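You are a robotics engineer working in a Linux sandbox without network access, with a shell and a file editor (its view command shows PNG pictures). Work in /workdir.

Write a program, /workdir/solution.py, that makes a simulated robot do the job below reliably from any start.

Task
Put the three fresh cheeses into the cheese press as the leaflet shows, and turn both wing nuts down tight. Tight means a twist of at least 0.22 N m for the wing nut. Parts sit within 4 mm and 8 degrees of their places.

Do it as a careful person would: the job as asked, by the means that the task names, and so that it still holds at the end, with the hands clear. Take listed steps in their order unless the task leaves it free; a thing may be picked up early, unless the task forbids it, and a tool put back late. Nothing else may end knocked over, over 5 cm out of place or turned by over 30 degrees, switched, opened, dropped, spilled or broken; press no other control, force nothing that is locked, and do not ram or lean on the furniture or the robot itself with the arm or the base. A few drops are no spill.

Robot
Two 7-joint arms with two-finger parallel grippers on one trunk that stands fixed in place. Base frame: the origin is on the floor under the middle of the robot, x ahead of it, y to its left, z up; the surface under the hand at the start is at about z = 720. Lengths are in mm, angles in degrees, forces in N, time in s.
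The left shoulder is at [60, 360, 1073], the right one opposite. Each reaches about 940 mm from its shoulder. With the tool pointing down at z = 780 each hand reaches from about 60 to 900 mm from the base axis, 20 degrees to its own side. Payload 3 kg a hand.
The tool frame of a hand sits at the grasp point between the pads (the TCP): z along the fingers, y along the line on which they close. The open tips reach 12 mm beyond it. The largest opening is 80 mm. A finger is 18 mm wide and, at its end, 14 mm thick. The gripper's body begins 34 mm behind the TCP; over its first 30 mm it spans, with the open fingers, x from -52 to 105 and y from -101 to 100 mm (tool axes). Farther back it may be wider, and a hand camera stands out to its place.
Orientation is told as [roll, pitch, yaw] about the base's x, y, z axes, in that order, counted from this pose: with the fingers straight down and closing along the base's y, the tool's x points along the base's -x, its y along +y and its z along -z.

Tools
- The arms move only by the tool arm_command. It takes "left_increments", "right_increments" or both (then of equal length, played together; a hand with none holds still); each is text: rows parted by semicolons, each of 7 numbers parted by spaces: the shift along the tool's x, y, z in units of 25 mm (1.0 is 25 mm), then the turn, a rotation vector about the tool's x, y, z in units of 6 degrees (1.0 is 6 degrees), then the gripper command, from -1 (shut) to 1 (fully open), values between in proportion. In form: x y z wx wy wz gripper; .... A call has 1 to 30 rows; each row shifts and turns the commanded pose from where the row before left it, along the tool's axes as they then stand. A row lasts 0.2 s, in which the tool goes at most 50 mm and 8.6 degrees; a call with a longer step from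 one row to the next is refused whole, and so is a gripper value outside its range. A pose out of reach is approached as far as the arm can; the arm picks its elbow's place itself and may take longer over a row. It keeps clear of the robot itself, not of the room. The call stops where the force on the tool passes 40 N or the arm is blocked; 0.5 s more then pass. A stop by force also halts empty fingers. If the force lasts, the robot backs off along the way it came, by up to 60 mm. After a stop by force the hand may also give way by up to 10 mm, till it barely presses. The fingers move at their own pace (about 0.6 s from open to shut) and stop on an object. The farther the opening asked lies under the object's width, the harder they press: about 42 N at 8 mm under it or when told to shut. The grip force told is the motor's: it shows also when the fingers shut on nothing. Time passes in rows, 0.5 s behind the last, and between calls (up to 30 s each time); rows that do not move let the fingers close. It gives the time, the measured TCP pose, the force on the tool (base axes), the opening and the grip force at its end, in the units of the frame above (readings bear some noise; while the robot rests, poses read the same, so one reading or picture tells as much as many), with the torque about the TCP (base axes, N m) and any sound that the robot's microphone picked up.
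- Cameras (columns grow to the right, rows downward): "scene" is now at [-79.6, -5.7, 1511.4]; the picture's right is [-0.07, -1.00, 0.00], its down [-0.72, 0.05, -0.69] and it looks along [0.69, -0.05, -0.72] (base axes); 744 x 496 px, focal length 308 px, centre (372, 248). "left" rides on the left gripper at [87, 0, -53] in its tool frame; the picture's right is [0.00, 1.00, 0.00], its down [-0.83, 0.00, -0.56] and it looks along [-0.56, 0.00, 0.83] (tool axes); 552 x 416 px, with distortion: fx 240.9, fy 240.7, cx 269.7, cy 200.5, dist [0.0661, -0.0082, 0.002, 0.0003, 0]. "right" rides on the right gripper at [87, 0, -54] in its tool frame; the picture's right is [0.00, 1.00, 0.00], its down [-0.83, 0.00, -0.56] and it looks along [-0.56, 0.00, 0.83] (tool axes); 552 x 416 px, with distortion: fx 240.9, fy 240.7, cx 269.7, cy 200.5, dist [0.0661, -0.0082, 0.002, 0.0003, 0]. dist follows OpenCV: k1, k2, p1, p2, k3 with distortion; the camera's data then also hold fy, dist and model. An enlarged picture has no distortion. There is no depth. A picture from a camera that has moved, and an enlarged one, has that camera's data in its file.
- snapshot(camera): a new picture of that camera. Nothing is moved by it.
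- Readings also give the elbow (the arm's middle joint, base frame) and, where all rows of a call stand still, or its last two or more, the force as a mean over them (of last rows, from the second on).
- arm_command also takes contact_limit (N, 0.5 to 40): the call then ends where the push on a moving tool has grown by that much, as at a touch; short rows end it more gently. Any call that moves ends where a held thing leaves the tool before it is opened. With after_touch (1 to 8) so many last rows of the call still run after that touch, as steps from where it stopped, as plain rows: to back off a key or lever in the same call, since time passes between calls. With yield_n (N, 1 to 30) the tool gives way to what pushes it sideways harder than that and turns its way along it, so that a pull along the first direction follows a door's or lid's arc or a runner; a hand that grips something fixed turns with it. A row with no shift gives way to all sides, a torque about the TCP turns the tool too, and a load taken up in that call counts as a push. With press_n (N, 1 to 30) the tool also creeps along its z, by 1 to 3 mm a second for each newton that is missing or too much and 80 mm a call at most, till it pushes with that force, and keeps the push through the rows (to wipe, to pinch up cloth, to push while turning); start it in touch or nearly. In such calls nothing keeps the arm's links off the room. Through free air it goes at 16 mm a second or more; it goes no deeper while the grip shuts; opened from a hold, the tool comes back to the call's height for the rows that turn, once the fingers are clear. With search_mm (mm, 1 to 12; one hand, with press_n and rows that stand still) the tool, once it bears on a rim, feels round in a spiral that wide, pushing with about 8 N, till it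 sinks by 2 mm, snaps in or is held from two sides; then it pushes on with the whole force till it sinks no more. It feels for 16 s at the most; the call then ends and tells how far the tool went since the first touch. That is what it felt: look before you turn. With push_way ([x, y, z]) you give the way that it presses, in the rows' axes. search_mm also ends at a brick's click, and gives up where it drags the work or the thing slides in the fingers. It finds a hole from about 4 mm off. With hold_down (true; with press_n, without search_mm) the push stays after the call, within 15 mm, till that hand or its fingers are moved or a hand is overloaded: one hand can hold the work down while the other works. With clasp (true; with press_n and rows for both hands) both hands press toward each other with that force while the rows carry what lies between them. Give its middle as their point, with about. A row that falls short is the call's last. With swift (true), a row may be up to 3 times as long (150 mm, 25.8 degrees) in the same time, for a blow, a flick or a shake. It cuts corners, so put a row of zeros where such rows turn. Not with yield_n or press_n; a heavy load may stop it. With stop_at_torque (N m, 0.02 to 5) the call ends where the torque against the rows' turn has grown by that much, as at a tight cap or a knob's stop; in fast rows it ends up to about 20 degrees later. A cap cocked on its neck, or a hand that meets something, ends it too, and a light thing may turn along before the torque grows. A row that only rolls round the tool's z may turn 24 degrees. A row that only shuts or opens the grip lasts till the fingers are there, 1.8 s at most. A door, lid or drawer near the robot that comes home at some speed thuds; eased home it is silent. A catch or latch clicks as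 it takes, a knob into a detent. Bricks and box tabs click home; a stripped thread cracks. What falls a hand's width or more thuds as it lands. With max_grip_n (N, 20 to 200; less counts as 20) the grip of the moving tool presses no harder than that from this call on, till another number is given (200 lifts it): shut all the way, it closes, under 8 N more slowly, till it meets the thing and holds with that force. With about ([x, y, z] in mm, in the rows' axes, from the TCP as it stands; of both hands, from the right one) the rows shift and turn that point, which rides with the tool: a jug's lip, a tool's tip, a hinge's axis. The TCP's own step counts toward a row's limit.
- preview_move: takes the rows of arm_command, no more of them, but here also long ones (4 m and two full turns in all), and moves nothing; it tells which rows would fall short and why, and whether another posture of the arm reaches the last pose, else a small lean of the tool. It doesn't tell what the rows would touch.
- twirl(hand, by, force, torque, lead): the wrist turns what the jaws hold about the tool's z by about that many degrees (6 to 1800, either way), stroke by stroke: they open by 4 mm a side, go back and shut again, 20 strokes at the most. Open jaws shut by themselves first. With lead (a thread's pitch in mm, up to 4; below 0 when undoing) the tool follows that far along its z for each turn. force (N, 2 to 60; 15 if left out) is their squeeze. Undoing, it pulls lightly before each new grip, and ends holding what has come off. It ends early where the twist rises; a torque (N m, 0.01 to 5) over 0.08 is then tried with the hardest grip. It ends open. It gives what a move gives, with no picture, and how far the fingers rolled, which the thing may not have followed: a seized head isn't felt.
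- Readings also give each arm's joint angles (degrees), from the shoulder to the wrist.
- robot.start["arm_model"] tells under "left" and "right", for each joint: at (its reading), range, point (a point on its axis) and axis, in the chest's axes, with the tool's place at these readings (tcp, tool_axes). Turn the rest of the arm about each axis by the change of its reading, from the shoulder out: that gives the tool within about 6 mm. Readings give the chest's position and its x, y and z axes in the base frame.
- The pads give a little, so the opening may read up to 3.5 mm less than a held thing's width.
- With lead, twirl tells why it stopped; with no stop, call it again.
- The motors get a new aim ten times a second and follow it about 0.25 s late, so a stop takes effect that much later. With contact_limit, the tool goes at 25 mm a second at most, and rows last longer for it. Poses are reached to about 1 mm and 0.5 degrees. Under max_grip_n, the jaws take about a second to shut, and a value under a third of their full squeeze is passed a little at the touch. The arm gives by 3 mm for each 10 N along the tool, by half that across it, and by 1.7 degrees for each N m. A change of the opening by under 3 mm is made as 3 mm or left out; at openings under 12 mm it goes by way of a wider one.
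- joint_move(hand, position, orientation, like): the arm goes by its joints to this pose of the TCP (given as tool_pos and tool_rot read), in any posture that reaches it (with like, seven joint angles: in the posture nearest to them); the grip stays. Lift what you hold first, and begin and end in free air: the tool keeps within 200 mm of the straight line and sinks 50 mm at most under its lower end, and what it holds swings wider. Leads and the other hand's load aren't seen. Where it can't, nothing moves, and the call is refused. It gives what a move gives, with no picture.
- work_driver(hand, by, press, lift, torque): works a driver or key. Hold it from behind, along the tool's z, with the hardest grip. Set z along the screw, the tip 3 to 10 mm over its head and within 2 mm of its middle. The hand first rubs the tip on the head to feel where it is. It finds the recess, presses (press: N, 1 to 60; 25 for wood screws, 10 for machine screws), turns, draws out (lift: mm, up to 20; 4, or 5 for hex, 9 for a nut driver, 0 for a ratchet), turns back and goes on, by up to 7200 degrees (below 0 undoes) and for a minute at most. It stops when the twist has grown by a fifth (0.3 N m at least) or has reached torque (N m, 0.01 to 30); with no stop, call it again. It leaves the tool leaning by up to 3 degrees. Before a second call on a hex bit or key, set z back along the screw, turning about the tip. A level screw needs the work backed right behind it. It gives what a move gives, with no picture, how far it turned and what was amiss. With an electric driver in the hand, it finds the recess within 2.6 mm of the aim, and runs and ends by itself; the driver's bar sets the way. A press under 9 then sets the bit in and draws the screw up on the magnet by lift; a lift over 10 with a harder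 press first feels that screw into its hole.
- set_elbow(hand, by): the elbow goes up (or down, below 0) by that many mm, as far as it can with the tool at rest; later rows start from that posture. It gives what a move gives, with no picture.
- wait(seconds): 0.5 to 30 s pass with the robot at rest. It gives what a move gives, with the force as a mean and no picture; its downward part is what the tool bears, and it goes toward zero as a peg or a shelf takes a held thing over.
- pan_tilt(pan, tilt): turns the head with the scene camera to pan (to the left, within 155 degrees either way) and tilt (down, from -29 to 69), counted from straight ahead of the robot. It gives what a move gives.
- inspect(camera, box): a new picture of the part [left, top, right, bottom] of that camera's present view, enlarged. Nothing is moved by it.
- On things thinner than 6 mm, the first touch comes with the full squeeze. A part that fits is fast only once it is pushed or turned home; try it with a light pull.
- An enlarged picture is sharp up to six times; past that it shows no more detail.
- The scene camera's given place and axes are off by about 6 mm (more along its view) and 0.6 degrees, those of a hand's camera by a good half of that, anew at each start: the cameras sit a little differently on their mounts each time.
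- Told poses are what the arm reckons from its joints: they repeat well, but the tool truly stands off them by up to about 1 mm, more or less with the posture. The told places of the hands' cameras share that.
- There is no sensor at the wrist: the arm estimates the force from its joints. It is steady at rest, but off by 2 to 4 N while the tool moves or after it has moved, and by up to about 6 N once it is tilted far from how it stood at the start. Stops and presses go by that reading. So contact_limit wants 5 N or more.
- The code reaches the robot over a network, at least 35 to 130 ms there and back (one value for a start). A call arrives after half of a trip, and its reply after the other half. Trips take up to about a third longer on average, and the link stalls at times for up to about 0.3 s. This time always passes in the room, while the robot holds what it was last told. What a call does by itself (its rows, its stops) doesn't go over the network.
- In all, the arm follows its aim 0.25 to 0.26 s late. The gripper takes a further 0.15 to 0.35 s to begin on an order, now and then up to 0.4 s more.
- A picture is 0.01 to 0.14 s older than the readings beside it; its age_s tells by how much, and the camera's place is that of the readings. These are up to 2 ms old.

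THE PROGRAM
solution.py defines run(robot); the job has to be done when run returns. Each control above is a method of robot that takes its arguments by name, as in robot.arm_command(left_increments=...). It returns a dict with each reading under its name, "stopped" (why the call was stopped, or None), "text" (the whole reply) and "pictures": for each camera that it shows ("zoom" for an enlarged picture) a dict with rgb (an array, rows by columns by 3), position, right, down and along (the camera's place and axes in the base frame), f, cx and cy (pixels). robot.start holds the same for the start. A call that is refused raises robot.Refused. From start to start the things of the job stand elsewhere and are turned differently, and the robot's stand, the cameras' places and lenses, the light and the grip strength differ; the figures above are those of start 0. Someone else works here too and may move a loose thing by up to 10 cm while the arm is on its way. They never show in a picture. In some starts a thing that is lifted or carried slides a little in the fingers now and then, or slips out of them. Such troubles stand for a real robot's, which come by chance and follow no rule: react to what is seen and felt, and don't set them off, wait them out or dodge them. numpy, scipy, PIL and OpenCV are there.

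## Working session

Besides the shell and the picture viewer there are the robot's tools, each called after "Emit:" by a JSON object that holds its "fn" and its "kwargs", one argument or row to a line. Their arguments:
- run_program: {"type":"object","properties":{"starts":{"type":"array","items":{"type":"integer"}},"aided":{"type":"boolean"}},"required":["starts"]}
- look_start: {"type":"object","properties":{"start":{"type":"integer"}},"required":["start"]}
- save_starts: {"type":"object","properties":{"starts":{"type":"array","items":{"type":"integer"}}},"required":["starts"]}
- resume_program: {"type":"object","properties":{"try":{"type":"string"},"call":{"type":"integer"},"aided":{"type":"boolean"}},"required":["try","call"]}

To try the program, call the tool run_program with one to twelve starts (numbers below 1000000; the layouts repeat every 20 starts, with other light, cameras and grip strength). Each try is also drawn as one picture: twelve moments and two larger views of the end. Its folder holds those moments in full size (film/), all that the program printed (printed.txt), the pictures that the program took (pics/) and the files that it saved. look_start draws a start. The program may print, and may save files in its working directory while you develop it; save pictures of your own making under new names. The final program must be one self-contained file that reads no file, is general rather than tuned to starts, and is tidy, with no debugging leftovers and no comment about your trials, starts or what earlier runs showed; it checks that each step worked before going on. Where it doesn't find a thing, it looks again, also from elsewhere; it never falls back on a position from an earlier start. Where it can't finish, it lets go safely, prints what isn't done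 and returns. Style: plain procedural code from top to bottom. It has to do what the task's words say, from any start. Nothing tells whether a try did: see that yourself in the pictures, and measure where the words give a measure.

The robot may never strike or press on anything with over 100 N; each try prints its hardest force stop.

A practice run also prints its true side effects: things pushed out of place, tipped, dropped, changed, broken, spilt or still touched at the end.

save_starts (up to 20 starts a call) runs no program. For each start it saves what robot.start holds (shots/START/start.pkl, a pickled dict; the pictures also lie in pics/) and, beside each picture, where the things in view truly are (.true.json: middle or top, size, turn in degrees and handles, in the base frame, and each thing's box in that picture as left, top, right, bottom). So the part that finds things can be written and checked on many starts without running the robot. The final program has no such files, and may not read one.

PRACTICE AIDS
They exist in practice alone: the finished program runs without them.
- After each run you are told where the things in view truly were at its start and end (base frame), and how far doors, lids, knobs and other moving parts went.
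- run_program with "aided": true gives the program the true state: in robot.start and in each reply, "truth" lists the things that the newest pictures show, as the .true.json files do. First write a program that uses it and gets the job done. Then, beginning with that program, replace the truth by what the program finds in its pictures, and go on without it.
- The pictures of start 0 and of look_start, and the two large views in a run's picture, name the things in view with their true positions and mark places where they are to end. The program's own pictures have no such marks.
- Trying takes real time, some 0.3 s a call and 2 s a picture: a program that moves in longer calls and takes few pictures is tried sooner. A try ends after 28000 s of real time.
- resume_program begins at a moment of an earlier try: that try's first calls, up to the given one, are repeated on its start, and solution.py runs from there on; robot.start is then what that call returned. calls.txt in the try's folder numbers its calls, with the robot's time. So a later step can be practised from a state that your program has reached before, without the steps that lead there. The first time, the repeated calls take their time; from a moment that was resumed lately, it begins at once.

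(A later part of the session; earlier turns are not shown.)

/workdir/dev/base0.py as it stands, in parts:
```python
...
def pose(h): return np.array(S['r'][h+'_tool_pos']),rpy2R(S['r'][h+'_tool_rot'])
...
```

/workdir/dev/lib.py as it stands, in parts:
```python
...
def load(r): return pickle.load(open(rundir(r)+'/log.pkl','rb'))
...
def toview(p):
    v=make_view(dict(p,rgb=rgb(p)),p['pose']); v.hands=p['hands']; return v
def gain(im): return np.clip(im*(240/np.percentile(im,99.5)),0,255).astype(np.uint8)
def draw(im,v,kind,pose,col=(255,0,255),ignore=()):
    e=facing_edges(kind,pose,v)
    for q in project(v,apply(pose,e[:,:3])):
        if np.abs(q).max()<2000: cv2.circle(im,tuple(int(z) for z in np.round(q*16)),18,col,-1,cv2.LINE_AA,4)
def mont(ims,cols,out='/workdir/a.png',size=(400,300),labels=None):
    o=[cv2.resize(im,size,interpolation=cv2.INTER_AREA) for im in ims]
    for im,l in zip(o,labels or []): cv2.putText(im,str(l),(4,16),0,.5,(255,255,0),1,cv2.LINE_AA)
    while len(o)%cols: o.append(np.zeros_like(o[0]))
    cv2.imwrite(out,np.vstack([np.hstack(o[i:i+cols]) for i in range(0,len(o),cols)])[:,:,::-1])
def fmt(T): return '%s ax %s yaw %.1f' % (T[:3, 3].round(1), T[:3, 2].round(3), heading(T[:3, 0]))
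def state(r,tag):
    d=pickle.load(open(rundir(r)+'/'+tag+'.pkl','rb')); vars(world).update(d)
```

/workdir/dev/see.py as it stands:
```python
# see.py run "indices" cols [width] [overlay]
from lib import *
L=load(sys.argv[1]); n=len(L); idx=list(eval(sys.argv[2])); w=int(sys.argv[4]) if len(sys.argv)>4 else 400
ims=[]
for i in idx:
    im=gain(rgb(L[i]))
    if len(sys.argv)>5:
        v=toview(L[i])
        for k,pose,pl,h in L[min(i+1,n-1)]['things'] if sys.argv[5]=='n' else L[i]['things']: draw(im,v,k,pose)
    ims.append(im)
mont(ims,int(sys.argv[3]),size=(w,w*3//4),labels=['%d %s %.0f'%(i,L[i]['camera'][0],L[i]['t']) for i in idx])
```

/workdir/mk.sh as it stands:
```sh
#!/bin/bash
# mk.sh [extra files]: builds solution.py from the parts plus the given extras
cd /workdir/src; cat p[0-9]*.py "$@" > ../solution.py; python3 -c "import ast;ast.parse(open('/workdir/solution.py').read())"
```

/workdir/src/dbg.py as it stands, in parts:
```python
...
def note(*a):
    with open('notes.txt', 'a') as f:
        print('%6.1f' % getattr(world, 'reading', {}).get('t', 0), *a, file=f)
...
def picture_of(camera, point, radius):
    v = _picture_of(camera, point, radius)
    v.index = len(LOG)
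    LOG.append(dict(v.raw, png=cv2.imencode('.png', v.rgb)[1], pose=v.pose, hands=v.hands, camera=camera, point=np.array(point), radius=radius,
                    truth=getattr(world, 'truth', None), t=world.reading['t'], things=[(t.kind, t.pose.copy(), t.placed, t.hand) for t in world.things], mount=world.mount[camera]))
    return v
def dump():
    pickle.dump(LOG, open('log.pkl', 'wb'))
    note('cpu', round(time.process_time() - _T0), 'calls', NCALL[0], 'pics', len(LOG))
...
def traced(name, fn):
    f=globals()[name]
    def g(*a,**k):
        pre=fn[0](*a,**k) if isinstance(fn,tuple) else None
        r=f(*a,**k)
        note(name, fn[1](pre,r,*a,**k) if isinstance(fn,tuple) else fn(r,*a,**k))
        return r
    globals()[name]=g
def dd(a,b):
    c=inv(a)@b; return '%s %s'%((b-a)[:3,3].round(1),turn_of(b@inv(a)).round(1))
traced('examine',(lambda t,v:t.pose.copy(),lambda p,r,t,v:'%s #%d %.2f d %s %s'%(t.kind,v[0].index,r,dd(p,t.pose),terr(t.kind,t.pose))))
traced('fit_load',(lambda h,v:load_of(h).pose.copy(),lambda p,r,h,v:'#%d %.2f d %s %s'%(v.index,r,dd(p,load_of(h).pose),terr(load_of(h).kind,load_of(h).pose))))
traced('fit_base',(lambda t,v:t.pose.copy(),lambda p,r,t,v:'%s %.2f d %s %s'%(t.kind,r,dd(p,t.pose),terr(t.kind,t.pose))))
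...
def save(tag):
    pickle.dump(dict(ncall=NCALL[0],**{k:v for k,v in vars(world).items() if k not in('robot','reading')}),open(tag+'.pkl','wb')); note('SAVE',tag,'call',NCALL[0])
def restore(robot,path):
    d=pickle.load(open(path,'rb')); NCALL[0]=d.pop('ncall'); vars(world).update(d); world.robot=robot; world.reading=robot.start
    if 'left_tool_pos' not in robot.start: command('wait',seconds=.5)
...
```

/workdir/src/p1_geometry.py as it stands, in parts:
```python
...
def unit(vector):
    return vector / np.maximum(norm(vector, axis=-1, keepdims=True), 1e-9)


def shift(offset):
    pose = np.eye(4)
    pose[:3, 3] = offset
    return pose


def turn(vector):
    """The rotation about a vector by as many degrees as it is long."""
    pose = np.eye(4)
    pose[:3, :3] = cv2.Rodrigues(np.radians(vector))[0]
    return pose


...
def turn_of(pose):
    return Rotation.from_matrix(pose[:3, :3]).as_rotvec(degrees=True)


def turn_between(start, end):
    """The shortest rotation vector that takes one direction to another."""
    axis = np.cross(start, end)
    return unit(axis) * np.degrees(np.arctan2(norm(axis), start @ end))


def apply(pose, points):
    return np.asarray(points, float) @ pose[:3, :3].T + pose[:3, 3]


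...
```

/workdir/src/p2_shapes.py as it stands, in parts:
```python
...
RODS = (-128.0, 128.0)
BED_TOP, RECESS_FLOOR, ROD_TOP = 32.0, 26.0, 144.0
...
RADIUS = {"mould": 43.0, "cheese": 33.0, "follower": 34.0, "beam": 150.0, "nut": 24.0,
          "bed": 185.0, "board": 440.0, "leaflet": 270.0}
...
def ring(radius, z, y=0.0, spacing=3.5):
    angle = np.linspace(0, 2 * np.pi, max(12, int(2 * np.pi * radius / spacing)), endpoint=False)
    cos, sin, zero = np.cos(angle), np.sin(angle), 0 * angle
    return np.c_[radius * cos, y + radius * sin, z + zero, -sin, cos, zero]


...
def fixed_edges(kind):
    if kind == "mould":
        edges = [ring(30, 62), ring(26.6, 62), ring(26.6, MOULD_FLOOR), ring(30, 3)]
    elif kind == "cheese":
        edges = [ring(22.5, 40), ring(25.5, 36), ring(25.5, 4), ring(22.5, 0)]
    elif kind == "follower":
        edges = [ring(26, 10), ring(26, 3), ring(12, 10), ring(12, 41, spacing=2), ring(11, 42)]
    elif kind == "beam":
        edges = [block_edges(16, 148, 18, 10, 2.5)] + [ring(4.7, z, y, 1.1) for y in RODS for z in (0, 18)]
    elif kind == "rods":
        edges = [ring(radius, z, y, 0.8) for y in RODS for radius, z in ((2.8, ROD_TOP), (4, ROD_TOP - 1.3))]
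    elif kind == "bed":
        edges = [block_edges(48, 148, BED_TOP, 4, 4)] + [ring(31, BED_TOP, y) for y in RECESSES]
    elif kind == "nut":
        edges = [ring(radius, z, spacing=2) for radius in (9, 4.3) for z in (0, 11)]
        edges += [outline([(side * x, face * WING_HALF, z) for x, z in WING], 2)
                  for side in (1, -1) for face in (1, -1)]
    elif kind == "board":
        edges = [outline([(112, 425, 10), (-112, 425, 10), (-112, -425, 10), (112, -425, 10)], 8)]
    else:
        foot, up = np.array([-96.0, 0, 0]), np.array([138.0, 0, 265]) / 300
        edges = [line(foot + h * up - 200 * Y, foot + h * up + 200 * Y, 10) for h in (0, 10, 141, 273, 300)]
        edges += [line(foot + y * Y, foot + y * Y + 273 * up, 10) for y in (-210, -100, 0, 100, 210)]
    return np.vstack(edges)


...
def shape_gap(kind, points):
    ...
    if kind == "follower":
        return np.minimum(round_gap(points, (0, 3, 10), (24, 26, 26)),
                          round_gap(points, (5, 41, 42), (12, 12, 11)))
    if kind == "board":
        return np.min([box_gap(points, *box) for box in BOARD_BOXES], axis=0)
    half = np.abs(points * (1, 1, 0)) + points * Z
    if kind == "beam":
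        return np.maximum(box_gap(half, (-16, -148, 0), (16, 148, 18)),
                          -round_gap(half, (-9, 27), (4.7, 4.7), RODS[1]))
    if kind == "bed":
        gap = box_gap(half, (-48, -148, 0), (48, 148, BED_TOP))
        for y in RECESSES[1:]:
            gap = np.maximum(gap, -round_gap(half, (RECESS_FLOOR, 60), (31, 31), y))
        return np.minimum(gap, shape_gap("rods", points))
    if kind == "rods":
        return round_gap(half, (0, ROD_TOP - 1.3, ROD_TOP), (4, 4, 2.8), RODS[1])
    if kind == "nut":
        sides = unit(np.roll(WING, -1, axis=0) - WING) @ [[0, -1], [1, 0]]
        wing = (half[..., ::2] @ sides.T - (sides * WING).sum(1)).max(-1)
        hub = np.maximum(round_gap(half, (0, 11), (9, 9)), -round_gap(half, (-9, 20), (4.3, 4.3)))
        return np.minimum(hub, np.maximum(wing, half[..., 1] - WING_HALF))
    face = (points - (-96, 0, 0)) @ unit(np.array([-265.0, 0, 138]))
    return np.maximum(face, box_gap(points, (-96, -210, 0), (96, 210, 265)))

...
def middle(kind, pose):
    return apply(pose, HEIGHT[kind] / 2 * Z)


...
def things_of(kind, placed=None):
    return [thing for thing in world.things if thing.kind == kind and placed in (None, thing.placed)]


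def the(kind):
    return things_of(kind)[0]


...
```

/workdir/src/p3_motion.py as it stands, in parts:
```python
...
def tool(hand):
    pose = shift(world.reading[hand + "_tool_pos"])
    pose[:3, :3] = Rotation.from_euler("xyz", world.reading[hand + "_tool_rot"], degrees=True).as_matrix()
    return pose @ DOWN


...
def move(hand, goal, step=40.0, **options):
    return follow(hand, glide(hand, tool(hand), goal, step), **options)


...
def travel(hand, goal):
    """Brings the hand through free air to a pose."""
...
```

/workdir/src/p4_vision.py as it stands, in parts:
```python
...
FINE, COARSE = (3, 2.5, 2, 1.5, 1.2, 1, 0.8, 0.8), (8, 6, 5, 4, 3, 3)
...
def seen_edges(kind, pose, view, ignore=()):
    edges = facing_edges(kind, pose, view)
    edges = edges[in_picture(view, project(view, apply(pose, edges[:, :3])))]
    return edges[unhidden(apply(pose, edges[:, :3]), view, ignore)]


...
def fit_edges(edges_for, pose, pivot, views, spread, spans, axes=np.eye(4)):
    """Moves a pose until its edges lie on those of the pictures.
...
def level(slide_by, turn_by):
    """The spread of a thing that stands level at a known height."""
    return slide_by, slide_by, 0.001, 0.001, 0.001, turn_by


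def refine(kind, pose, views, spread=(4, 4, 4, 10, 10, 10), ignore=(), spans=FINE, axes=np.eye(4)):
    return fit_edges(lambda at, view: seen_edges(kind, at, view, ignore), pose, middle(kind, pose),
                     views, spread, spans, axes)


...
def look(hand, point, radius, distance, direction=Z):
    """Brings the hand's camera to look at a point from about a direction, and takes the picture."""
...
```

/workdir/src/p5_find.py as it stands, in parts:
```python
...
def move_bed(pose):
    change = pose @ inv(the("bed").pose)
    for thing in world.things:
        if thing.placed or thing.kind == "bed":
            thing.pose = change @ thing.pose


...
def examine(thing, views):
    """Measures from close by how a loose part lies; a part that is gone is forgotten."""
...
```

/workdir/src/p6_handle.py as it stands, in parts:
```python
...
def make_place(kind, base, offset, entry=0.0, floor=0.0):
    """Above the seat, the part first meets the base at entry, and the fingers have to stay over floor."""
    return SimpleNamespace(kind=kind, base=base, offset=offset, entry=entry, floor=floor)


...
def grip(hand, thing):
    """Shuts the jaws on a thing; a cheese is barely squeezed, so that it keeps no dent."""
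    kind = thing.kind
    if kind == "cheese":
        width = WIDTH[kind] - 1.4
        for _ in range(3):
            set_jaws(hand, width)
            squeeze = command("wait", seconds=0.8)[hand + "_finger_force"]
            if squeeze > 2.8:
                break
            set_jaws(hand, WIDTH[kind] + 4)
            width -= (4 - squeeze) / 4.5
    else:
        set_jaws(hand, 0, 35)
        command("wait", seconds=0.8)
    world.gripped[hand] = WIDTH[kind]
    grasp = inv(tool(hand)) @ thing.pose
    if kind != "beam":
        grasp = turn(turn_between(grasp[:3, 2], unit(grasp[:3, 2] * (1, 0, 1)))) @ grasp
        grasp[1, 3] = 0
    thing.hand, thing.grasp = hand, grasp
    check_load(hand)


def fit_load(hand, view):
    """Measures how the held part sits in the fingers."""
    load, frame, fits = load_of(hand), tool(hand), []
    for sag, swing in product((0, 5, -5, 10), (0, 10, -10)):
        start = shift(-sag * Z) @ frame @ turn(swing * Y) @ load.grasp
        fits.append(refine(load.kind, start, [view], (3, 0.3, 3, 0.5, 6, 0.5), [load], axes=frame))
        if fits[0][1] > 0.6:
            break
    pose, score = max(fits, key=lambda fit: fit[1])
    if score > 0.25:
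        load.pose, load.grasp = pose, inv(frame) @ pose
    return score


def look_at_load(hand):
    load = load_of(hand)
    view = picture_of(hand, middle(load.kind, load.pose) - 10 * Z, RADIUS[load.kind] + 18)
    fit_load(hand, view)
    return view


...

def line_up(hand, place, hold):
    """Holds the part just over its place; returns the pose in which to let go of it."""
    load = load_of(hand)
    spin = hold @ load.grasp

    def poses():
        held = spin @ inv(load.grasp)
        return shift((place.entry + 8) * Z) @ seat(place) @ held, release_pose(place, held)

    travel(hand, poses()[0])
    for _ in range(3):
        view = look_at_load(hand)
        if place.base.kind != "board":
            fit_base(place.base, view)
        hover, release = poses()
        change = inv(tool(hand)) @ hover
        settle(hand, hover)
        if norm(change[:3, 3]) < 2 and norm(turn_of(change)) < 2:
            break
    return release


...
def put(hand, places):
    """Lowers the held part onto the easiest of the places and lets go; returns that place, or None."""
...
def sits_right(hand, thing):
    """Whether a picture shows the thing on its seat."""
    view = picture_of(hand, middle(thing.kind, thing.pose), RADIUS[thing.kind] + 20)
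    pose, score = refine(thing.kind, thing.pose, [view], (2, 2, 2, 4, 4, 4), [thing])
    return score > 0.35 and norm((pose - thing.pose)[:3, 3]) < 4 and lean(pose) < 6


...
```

View /workdir/a.png

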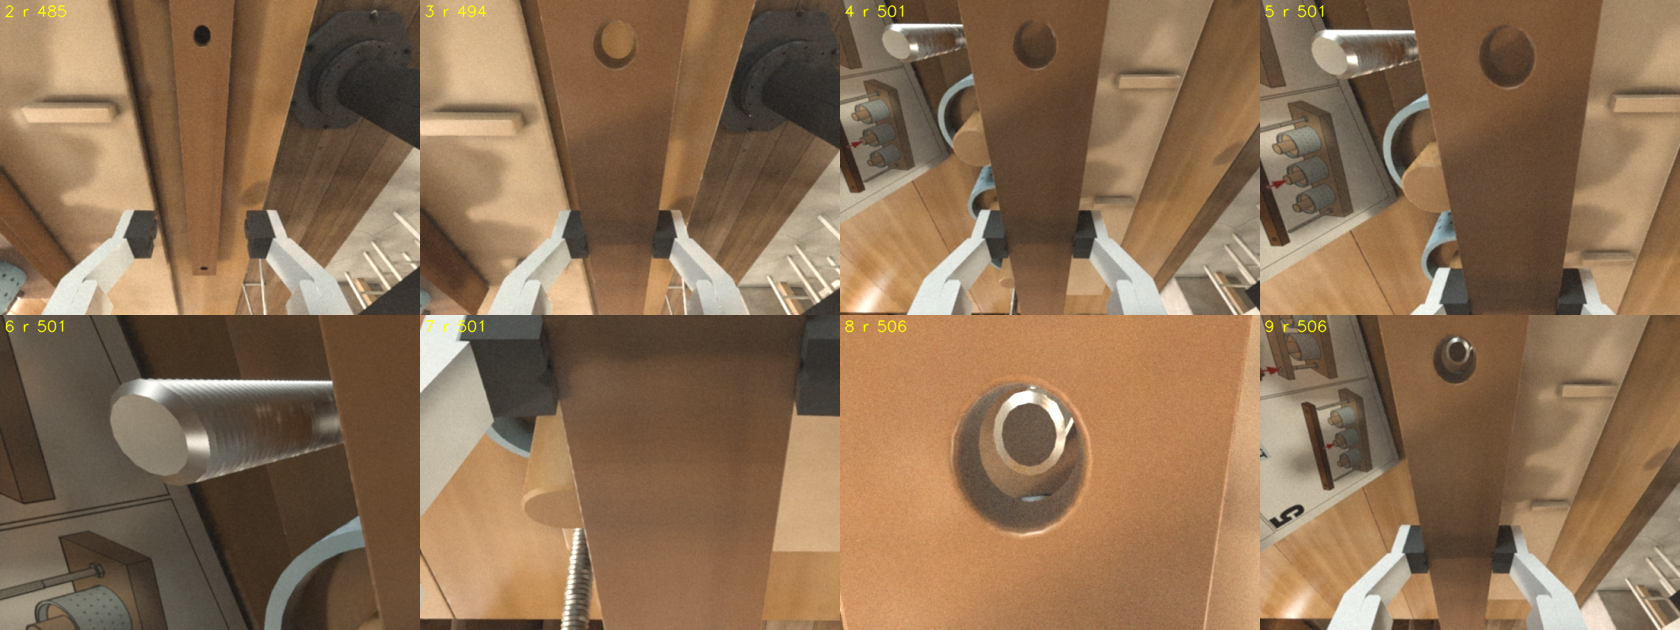

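```bash
cd /workdir/dev; cat > u2.py <<'E'
from lib import *
L=load('016'); state('016','over')
beam=the('beam'); bed=the('bed')
def at(i):
    v=toview(L[i]); T=inv(v.hands[1][0]); beam.pose=T@beam.grasp; return v,T
print('grasp',fmt(beam.grasp))
for idx in ((4,),(4,5,7),(8,),(9,8)):
    vs=[at(i)[0] for i in idx]; v,T=at(idx[0])
    for sp in ((3,.3,3,.5,6,.5),(3,.3,1,.1,2,.3)):
        p,s=refine('beam',beam.pose,vs,sp,[beam],axes=T); g=inv(T)@p
        print(idx,'%.2f'%s,(g-beam.grasp)[:3,3],turn_of(g@inv(beam.grasp)),'hole',apply(g,(0,-128,18)),apply(g,(0,128,18)))
vs={i:at(i)[0] for i in (4,5,6,7,8)}
def edges_for(p,v):
    T=inv(v.hands[1][0]); beam.pose=T@beam.grasp
    return seen_edges('rods',p,v,[bed])
ims=[]
for idx in ((6,7),(8,),(6,7,8)):
    p,s=fit_edges(edges_for,bed.pose,bed.pose[:3,3],[vs[i] for i in idx],(2,2,1,.001,.001,.5),FINE)
    print(idx,'%.2f'%s,[apply(p,(0,y,144))-apply(bed.pose,(0,y,144)) for y in RODS],[len(edges_for(p,vs[i])) for i in idx])
for i in (5,6,7,8):
    v,T=at(i); im=gain(v.rgb); draw(im,v,'rods',p,(0,255,0)); draw(im,v,'beam',beam.pose); ims.append(im)
mont(ims,2,size=(700,525))
E
python3 u2.py
```

```text
grasp [-45.1  -0.1  14.6] ax [ 0. -0. -1.] yaw -90.1
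(4,) 0.65 [ 0.61 -0.    0.48] [ 0.09  0.22 -0.  ] hole [83.46 -0.3  -3.21] [-172.54   -0.02   -2.55]
(4,) 0.64 [ 0.59 -0.02  0.24] [0.   0.11 0.02] hole [83.47 -0.31 -3.21] [-172.53   -0.12   -3.05]
(4, 5, 7) 0.71 [ 0.54 -0.    0.52] [0.16 0.14 0.01] hole [83.41 -0.25 -3.  ] [-172.59   -0.03   -2.68]
(4, 5, 7) 0.71 [0.53 0.03 0.46] [0.01 0.11 0.01] hole [83.41 -0.26 -2.99] [-172.59   -0.06   -2.82]
(8,) 0.73 [ 0.01 -0.01 -1.79] [ 0.04 -0.32  0.  ] hole [83.02 -0.32 -4.28] [-172.97   -0.06   -6.03]
(8,) 0.67 [-0.07 -0.02 -0.22] [ 0.   -0.05 -0.04] hole [82.86 -0.43 -3.31] [-173.14    0.01   -3.86]
(9, 8) 0.69 [-0.04 -0.08  0.5 ] [ 0.17  0.04 -0.05] hole [82.86 -0.46 -2.79] [-173.14    0.02   -2.95]
(9, 8) 0.69 [-0.07 -0.04  0.38] [ 0.01 -0.02 -0.05] hole [82.85 -0.47 -2.78] [-173.15    0.01   -3.2 ]
(6, 7) 0.84 [array([-0.11, -0.96,  0.66]), array([ 0.37, -0.96,  0.66])] [90, 8]
(8,) 0.76 [array([ 0.02, -0.67,  0.63]), array([ 0.01, -0.67,  0.63])] [39]
(6, 7, 8) 0.84 [array([-0.03, -0.92,  0.58]), array([ 0.39, -0.92,  0.58])] [90, 8, 34]
```

View /workdir/a.png

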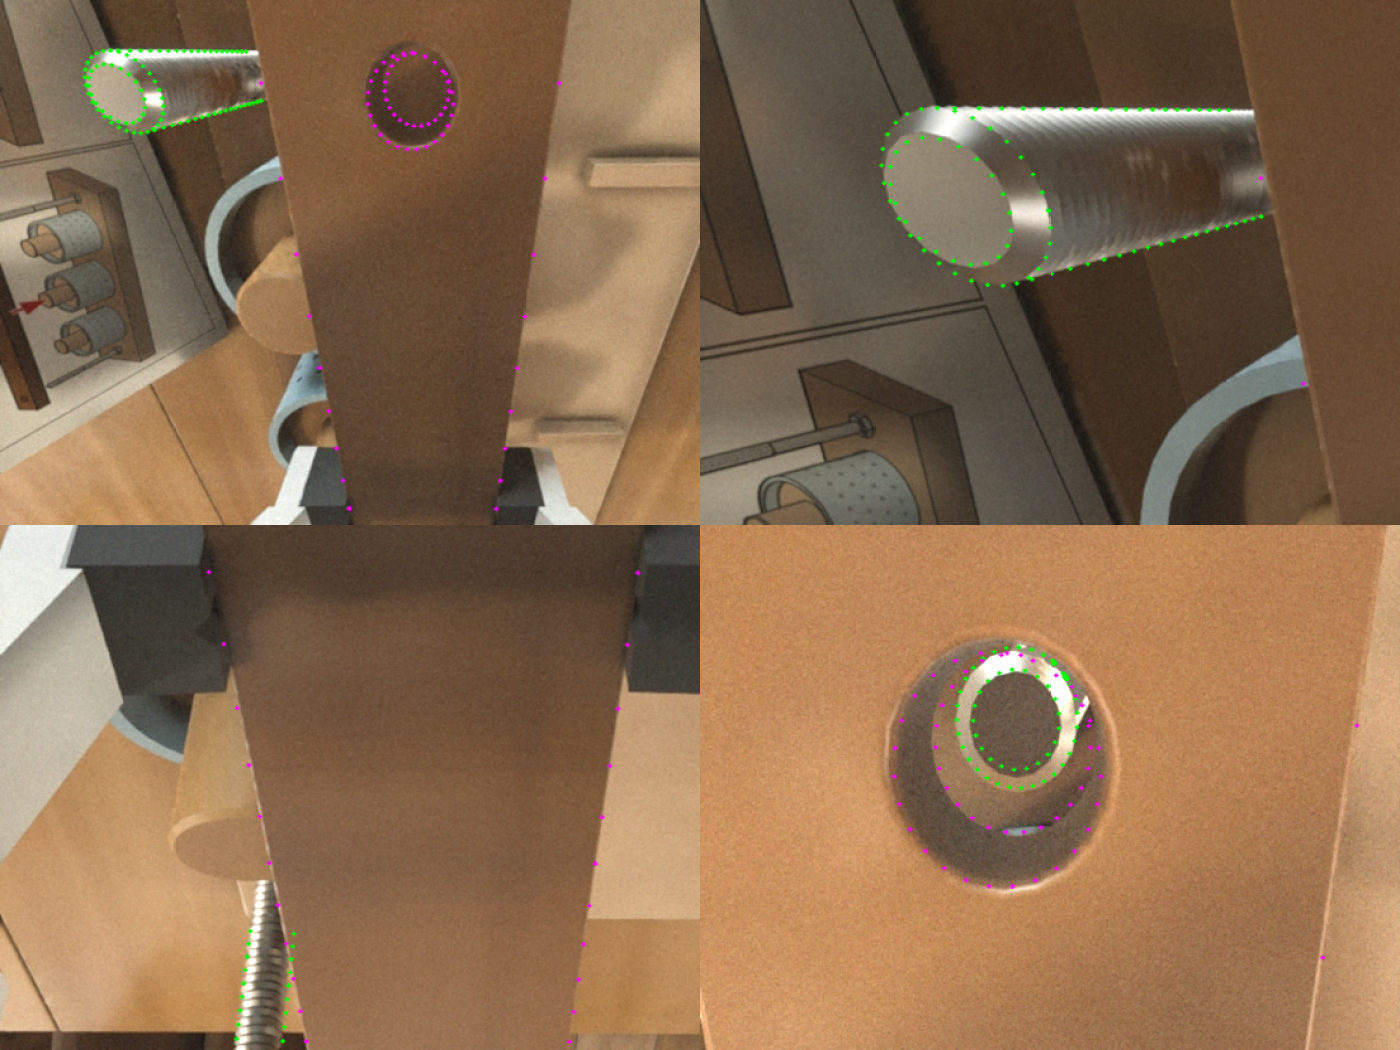

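```bash
cd /workdir/src; python3 - <<'E'
s=open('p2_shapes.py').read()
s=s.replace('ring(4.7, z, y, 1.1)','ring(4.9, z, y, 1.1)').replace('(4.7, 4.7)','(4.9, 4.9)').replace('(2.8, ROD_TOP)','(2.9, ROD_TOP)').replace('(4, 4, 2.8)','(4, 4, 2.9)')
open('p2_shapes.py','w').write(s)
s=open('p6_handle.py').read()
s=s.replace('''    if kind != "beam":
        grasp = turn(turn_between(grasp[:3, 2], unit(grasp[:3, 2] * (1, 0, 1)))) @ grasp
        grasp[1, 3] = 0
''','''    if abs(grasp[1, 2]) < 0.1:
        grasp = turn(turn_between(grasp[:3, 2], unit(grasp[:3, 2] * (1, 0, 1)))) @ grasp
        grasp[1, 3] = 0
''')
s=s.replace('def fit_load(hand, view):','def fit_load(hand, views):').replace('start, [view], (3, 0.3, 3, 0.5, 6, 0.5)','start, views, (3, 0.3, 3, 0.5, 6, 0.5)')
s=s.replace('''    view = picture_of(hand, middle(load.kind, load.pose) - 10 * Z, RADIUS[load.kind] + 18)
    fit_load(hand, view)
    return view
''','''    if load.kind == "beam":
        views = [picture_of(hand, apply(tool(hand), (x, 0, -4)), radius) for x, radius in ((80, 16), (30, 200))]
    else:
        views = [picture_of(hand, middle(load.kind, load.pose) - 10 * Z, RADIUS[load.kind] + 18)]
    fit_load(hand, views)
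    return views[0]
''')
s=s.replace('''def line_up(hand, place, hold):''','''def fit_rods(views, spread):
    """Corrects the place of the bed by close pictures of its rods."""
    bed = the("bed")
    pose, score = refine("rods", bed.pose, views, spread, [bed])
    if score > 0.4:
        move_bed(pose)
    return score


def line_up(hand, place, hold):''')
s=s.replace('''    travel(hand, poses()[0])
    for _ in range(3):
        view = look_at_load(hand)
        if place.base.kind != "board":
''','''    onto_rods = place.base.kind == "bed" and load.kind == "beam"
    if onto_rods:
        travel(hand, shift(place.base.pose[:3, :3] @ (-40, 0, -26)) @ poses()[0])
        fit_rods([picture_of(hand, apply(place.base.pose, (0, y, ROD_TOP - 8)), 14) for y in RODS],
                 (2, 2, 1, 0.001, 0.001, 0.5))
        move(hand, shift(28 * Z) @ tool(hand), 10)
    travel(hand, poses()[0])
    for _ in range(3):
        view = look_at_load(hand)
        if onto_rods:
            fit_rods([view], level(1, 0.001))
        elif place.base.kind != "board":
''')
open('p6_handle.py','w').write(s)
E
sed -i "s/'#%d %.2f d %s %s'%(v.index,r/'#%d %.2f d %s %s'%(v[0].index,r/" dbg.py
cat >> dbg.py <<'E'
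traced('fit_rods',(lambda v,s:the('bed').pose.copy(),lambda p,r,v,s:'%.2f d %s'%(r,dd(p,the('bed').pose))))
E
cat > e_b.py <<'E'
def run(robot):
    restore(robot,'/workdir/runs/016_start0/over.pkl')
    try:
        bed=the('bed'); beam=the('beam'); hand=beam.hand
        place=make_place('beam',bed,shift(112*Z),32,-20)
        put(hand,[place]); beam.placed=True
        sits_right(hand,beam)
        save('beam')
        for nut in things_of('nut'):
            c=middle('nut',nut.pose)
            vs=[look('right',c,38,150,d) for d in (np.array([-.6,0,1]),np.array([0,.6,1]))]
            examine(nut,vs); note(fmt(nut.pose),nut.pose[:3,0])
        save('nuts')
    except Trouble as e: print(e)
    finally:
        dump()
E
../mk.sh dbg.py e_b.py; rm ../a.png; tail -1 ../runs/016_start0/calls.txt
```

```text
369 506.2 s inspect
```

Emit:
{"fn": "resume_program", "kwargs": {
  "try": "016_start0",
  "call": 369,
  "aided": true
}}

```text
start 0: the program ran to its end; ended at 534 s after 28 calls; force stops 0; side effects: none; picture: runs/017_start0/film.png
truly, at the start (base frame, mm): press bed middle [801.0, -42.0, 802.0], turned 88.0 degrees; cheese mould middle [678.0, 165.0, 761.0], turned -90.0 degrees; fresh cheese middle [718.0, -280.0, 752.0], turned -79.0 degrees; wooden follower middle [753.0, 192.0, 751.0], turned -100.0 degrees; cheese mould middle [678.0, 255.0, 761.0], turned -90.0 degrees; fresh cheese middle [817.0, -484.0, 746.0], turned 15.0 degrees; wooden follower middle [831.0, 253.0, 751.0], turned -169.0 degrees; cheese mould middle [612.0, 408.0, 756.0], turned 75.0 degrees; fresh cheese middle [791.0, -363.0, 750.0], turned -157.0 degrees; wooden follower middle [757.0, 399.0, 747.0], turned 70.0 degrees; press beam middle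 [663.0, -45.0, 751.0], turned -90.0 degrees; wing nut middle [615.0, -334.0, 729.0], turned -179.0 degrees; wing nut middle [674.0, -477.0, 731.0], turned -177.0 degrees; draining board middle [735.0, -45.0, 731.0], turned -90.0 degrees; cheese press leaflet middle [991.0, -237.0, 853.0], turned -86.0 degrees
truly, at the end (base frame, mm): press bed middle [793.0, -42.0, 802.0], turned 90.0 degrees; cheese mould middle [794.0, -121.0, 787.0], turned 162.0 degrees; wooden follower middle [792.0, 36.0, 821.0], turned -145.0 degrees; cheese mould middle [794.0, -43.0, 787.0], turned -77.0 degrees; wooden follower middle [793.0, -43.0, 821.0], turned 160.0 degrees; cheese mould middle [792.0, 36.0, 787.0], turned -21.0 degrees; wooden follower middle [794.0, -120.0, 821.0], turned -51.0 degrees; press beam middle [794.0, -42.0, 851.0], turned -90.0 degrees; wing nut middle [615.0, -334.0, 729.0], turned -179.0 degrees; wing nut middle [674.0, -477.0, 731.0], turned -177.0 degrees; draining board middle [735.0, -45.0, 731.0], turned -90.0 degrees; cheese press leaflet middle [991.0, -237.0, 853.0], turned -86.0 degrees; wrapped cheese middle [595.0, -720.0, 740.0], turned -94.0 degrees; pasta box middle [690.0, -740.0, 750.0], turned -87.0 degrees; address label middle [830.0, -750.0, 795.0], turned -90.0 degrees
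```

```bash
cd /workdir; cut -c1-150 runs/017_start0/notes.txt; cd dev; python3 see.py 017 "range(n)" 4 420
```

```text
 507.4 fit_rods 0.85 d [ 0.5 -0.9  1.2] [0. 0. 0.]
 510.1 fit_load #2 0.77 d [ 0.1 -0.4 -0.3] [ 0.  -0.1 -0. ] ERR [ 0.  -0.5 -0.9] tilt 0.0/0
 510.1 fit_rods 0.67 d [ 0.4  0.3 -0. ] [ 0. -0.  0.]
 511.0 line_up sw -0,-0 roll 25
 515.2 fit_load #4 0.68 d [-0.1 -0.2  0.3] [-0.2  0.  -0.1] ERR [-0.  -1.3 -0.6] tilt 0.2/0
 519.5 sits_right True ERR [-0.3 -1.   1.2] tilt 0.0/0
 519.5 SAVE beam call 385
 527.4 examine nut #7 0.63 d [ 0.2  0.7 -2.9] [ 2.  11.   2.7] ERR [-0.4 -0.2  1.5] tilt 81.9/80
 527.4 [ 674.4 -488.   731. ] ax [-0.07  0.99  0.14] yaw -176.7 [-0.99 -0.06 -0.11]
 534.1 examine nut #9 0.79 d [-1.9 -0.  -8.9] [  9.9 -24.2   4.2] ERR [-0.1  0.  -0.9] tilt 90.8/90
 534.1 [ 615.1 -345.   728.3] ax [-0.03  1.   -0.01] yaw -178.3 [-0.94 -0.03 -0.34]
 534.1 SAVE nuts call 397
 534.1 cpu 1 calls 397 pics 11
```

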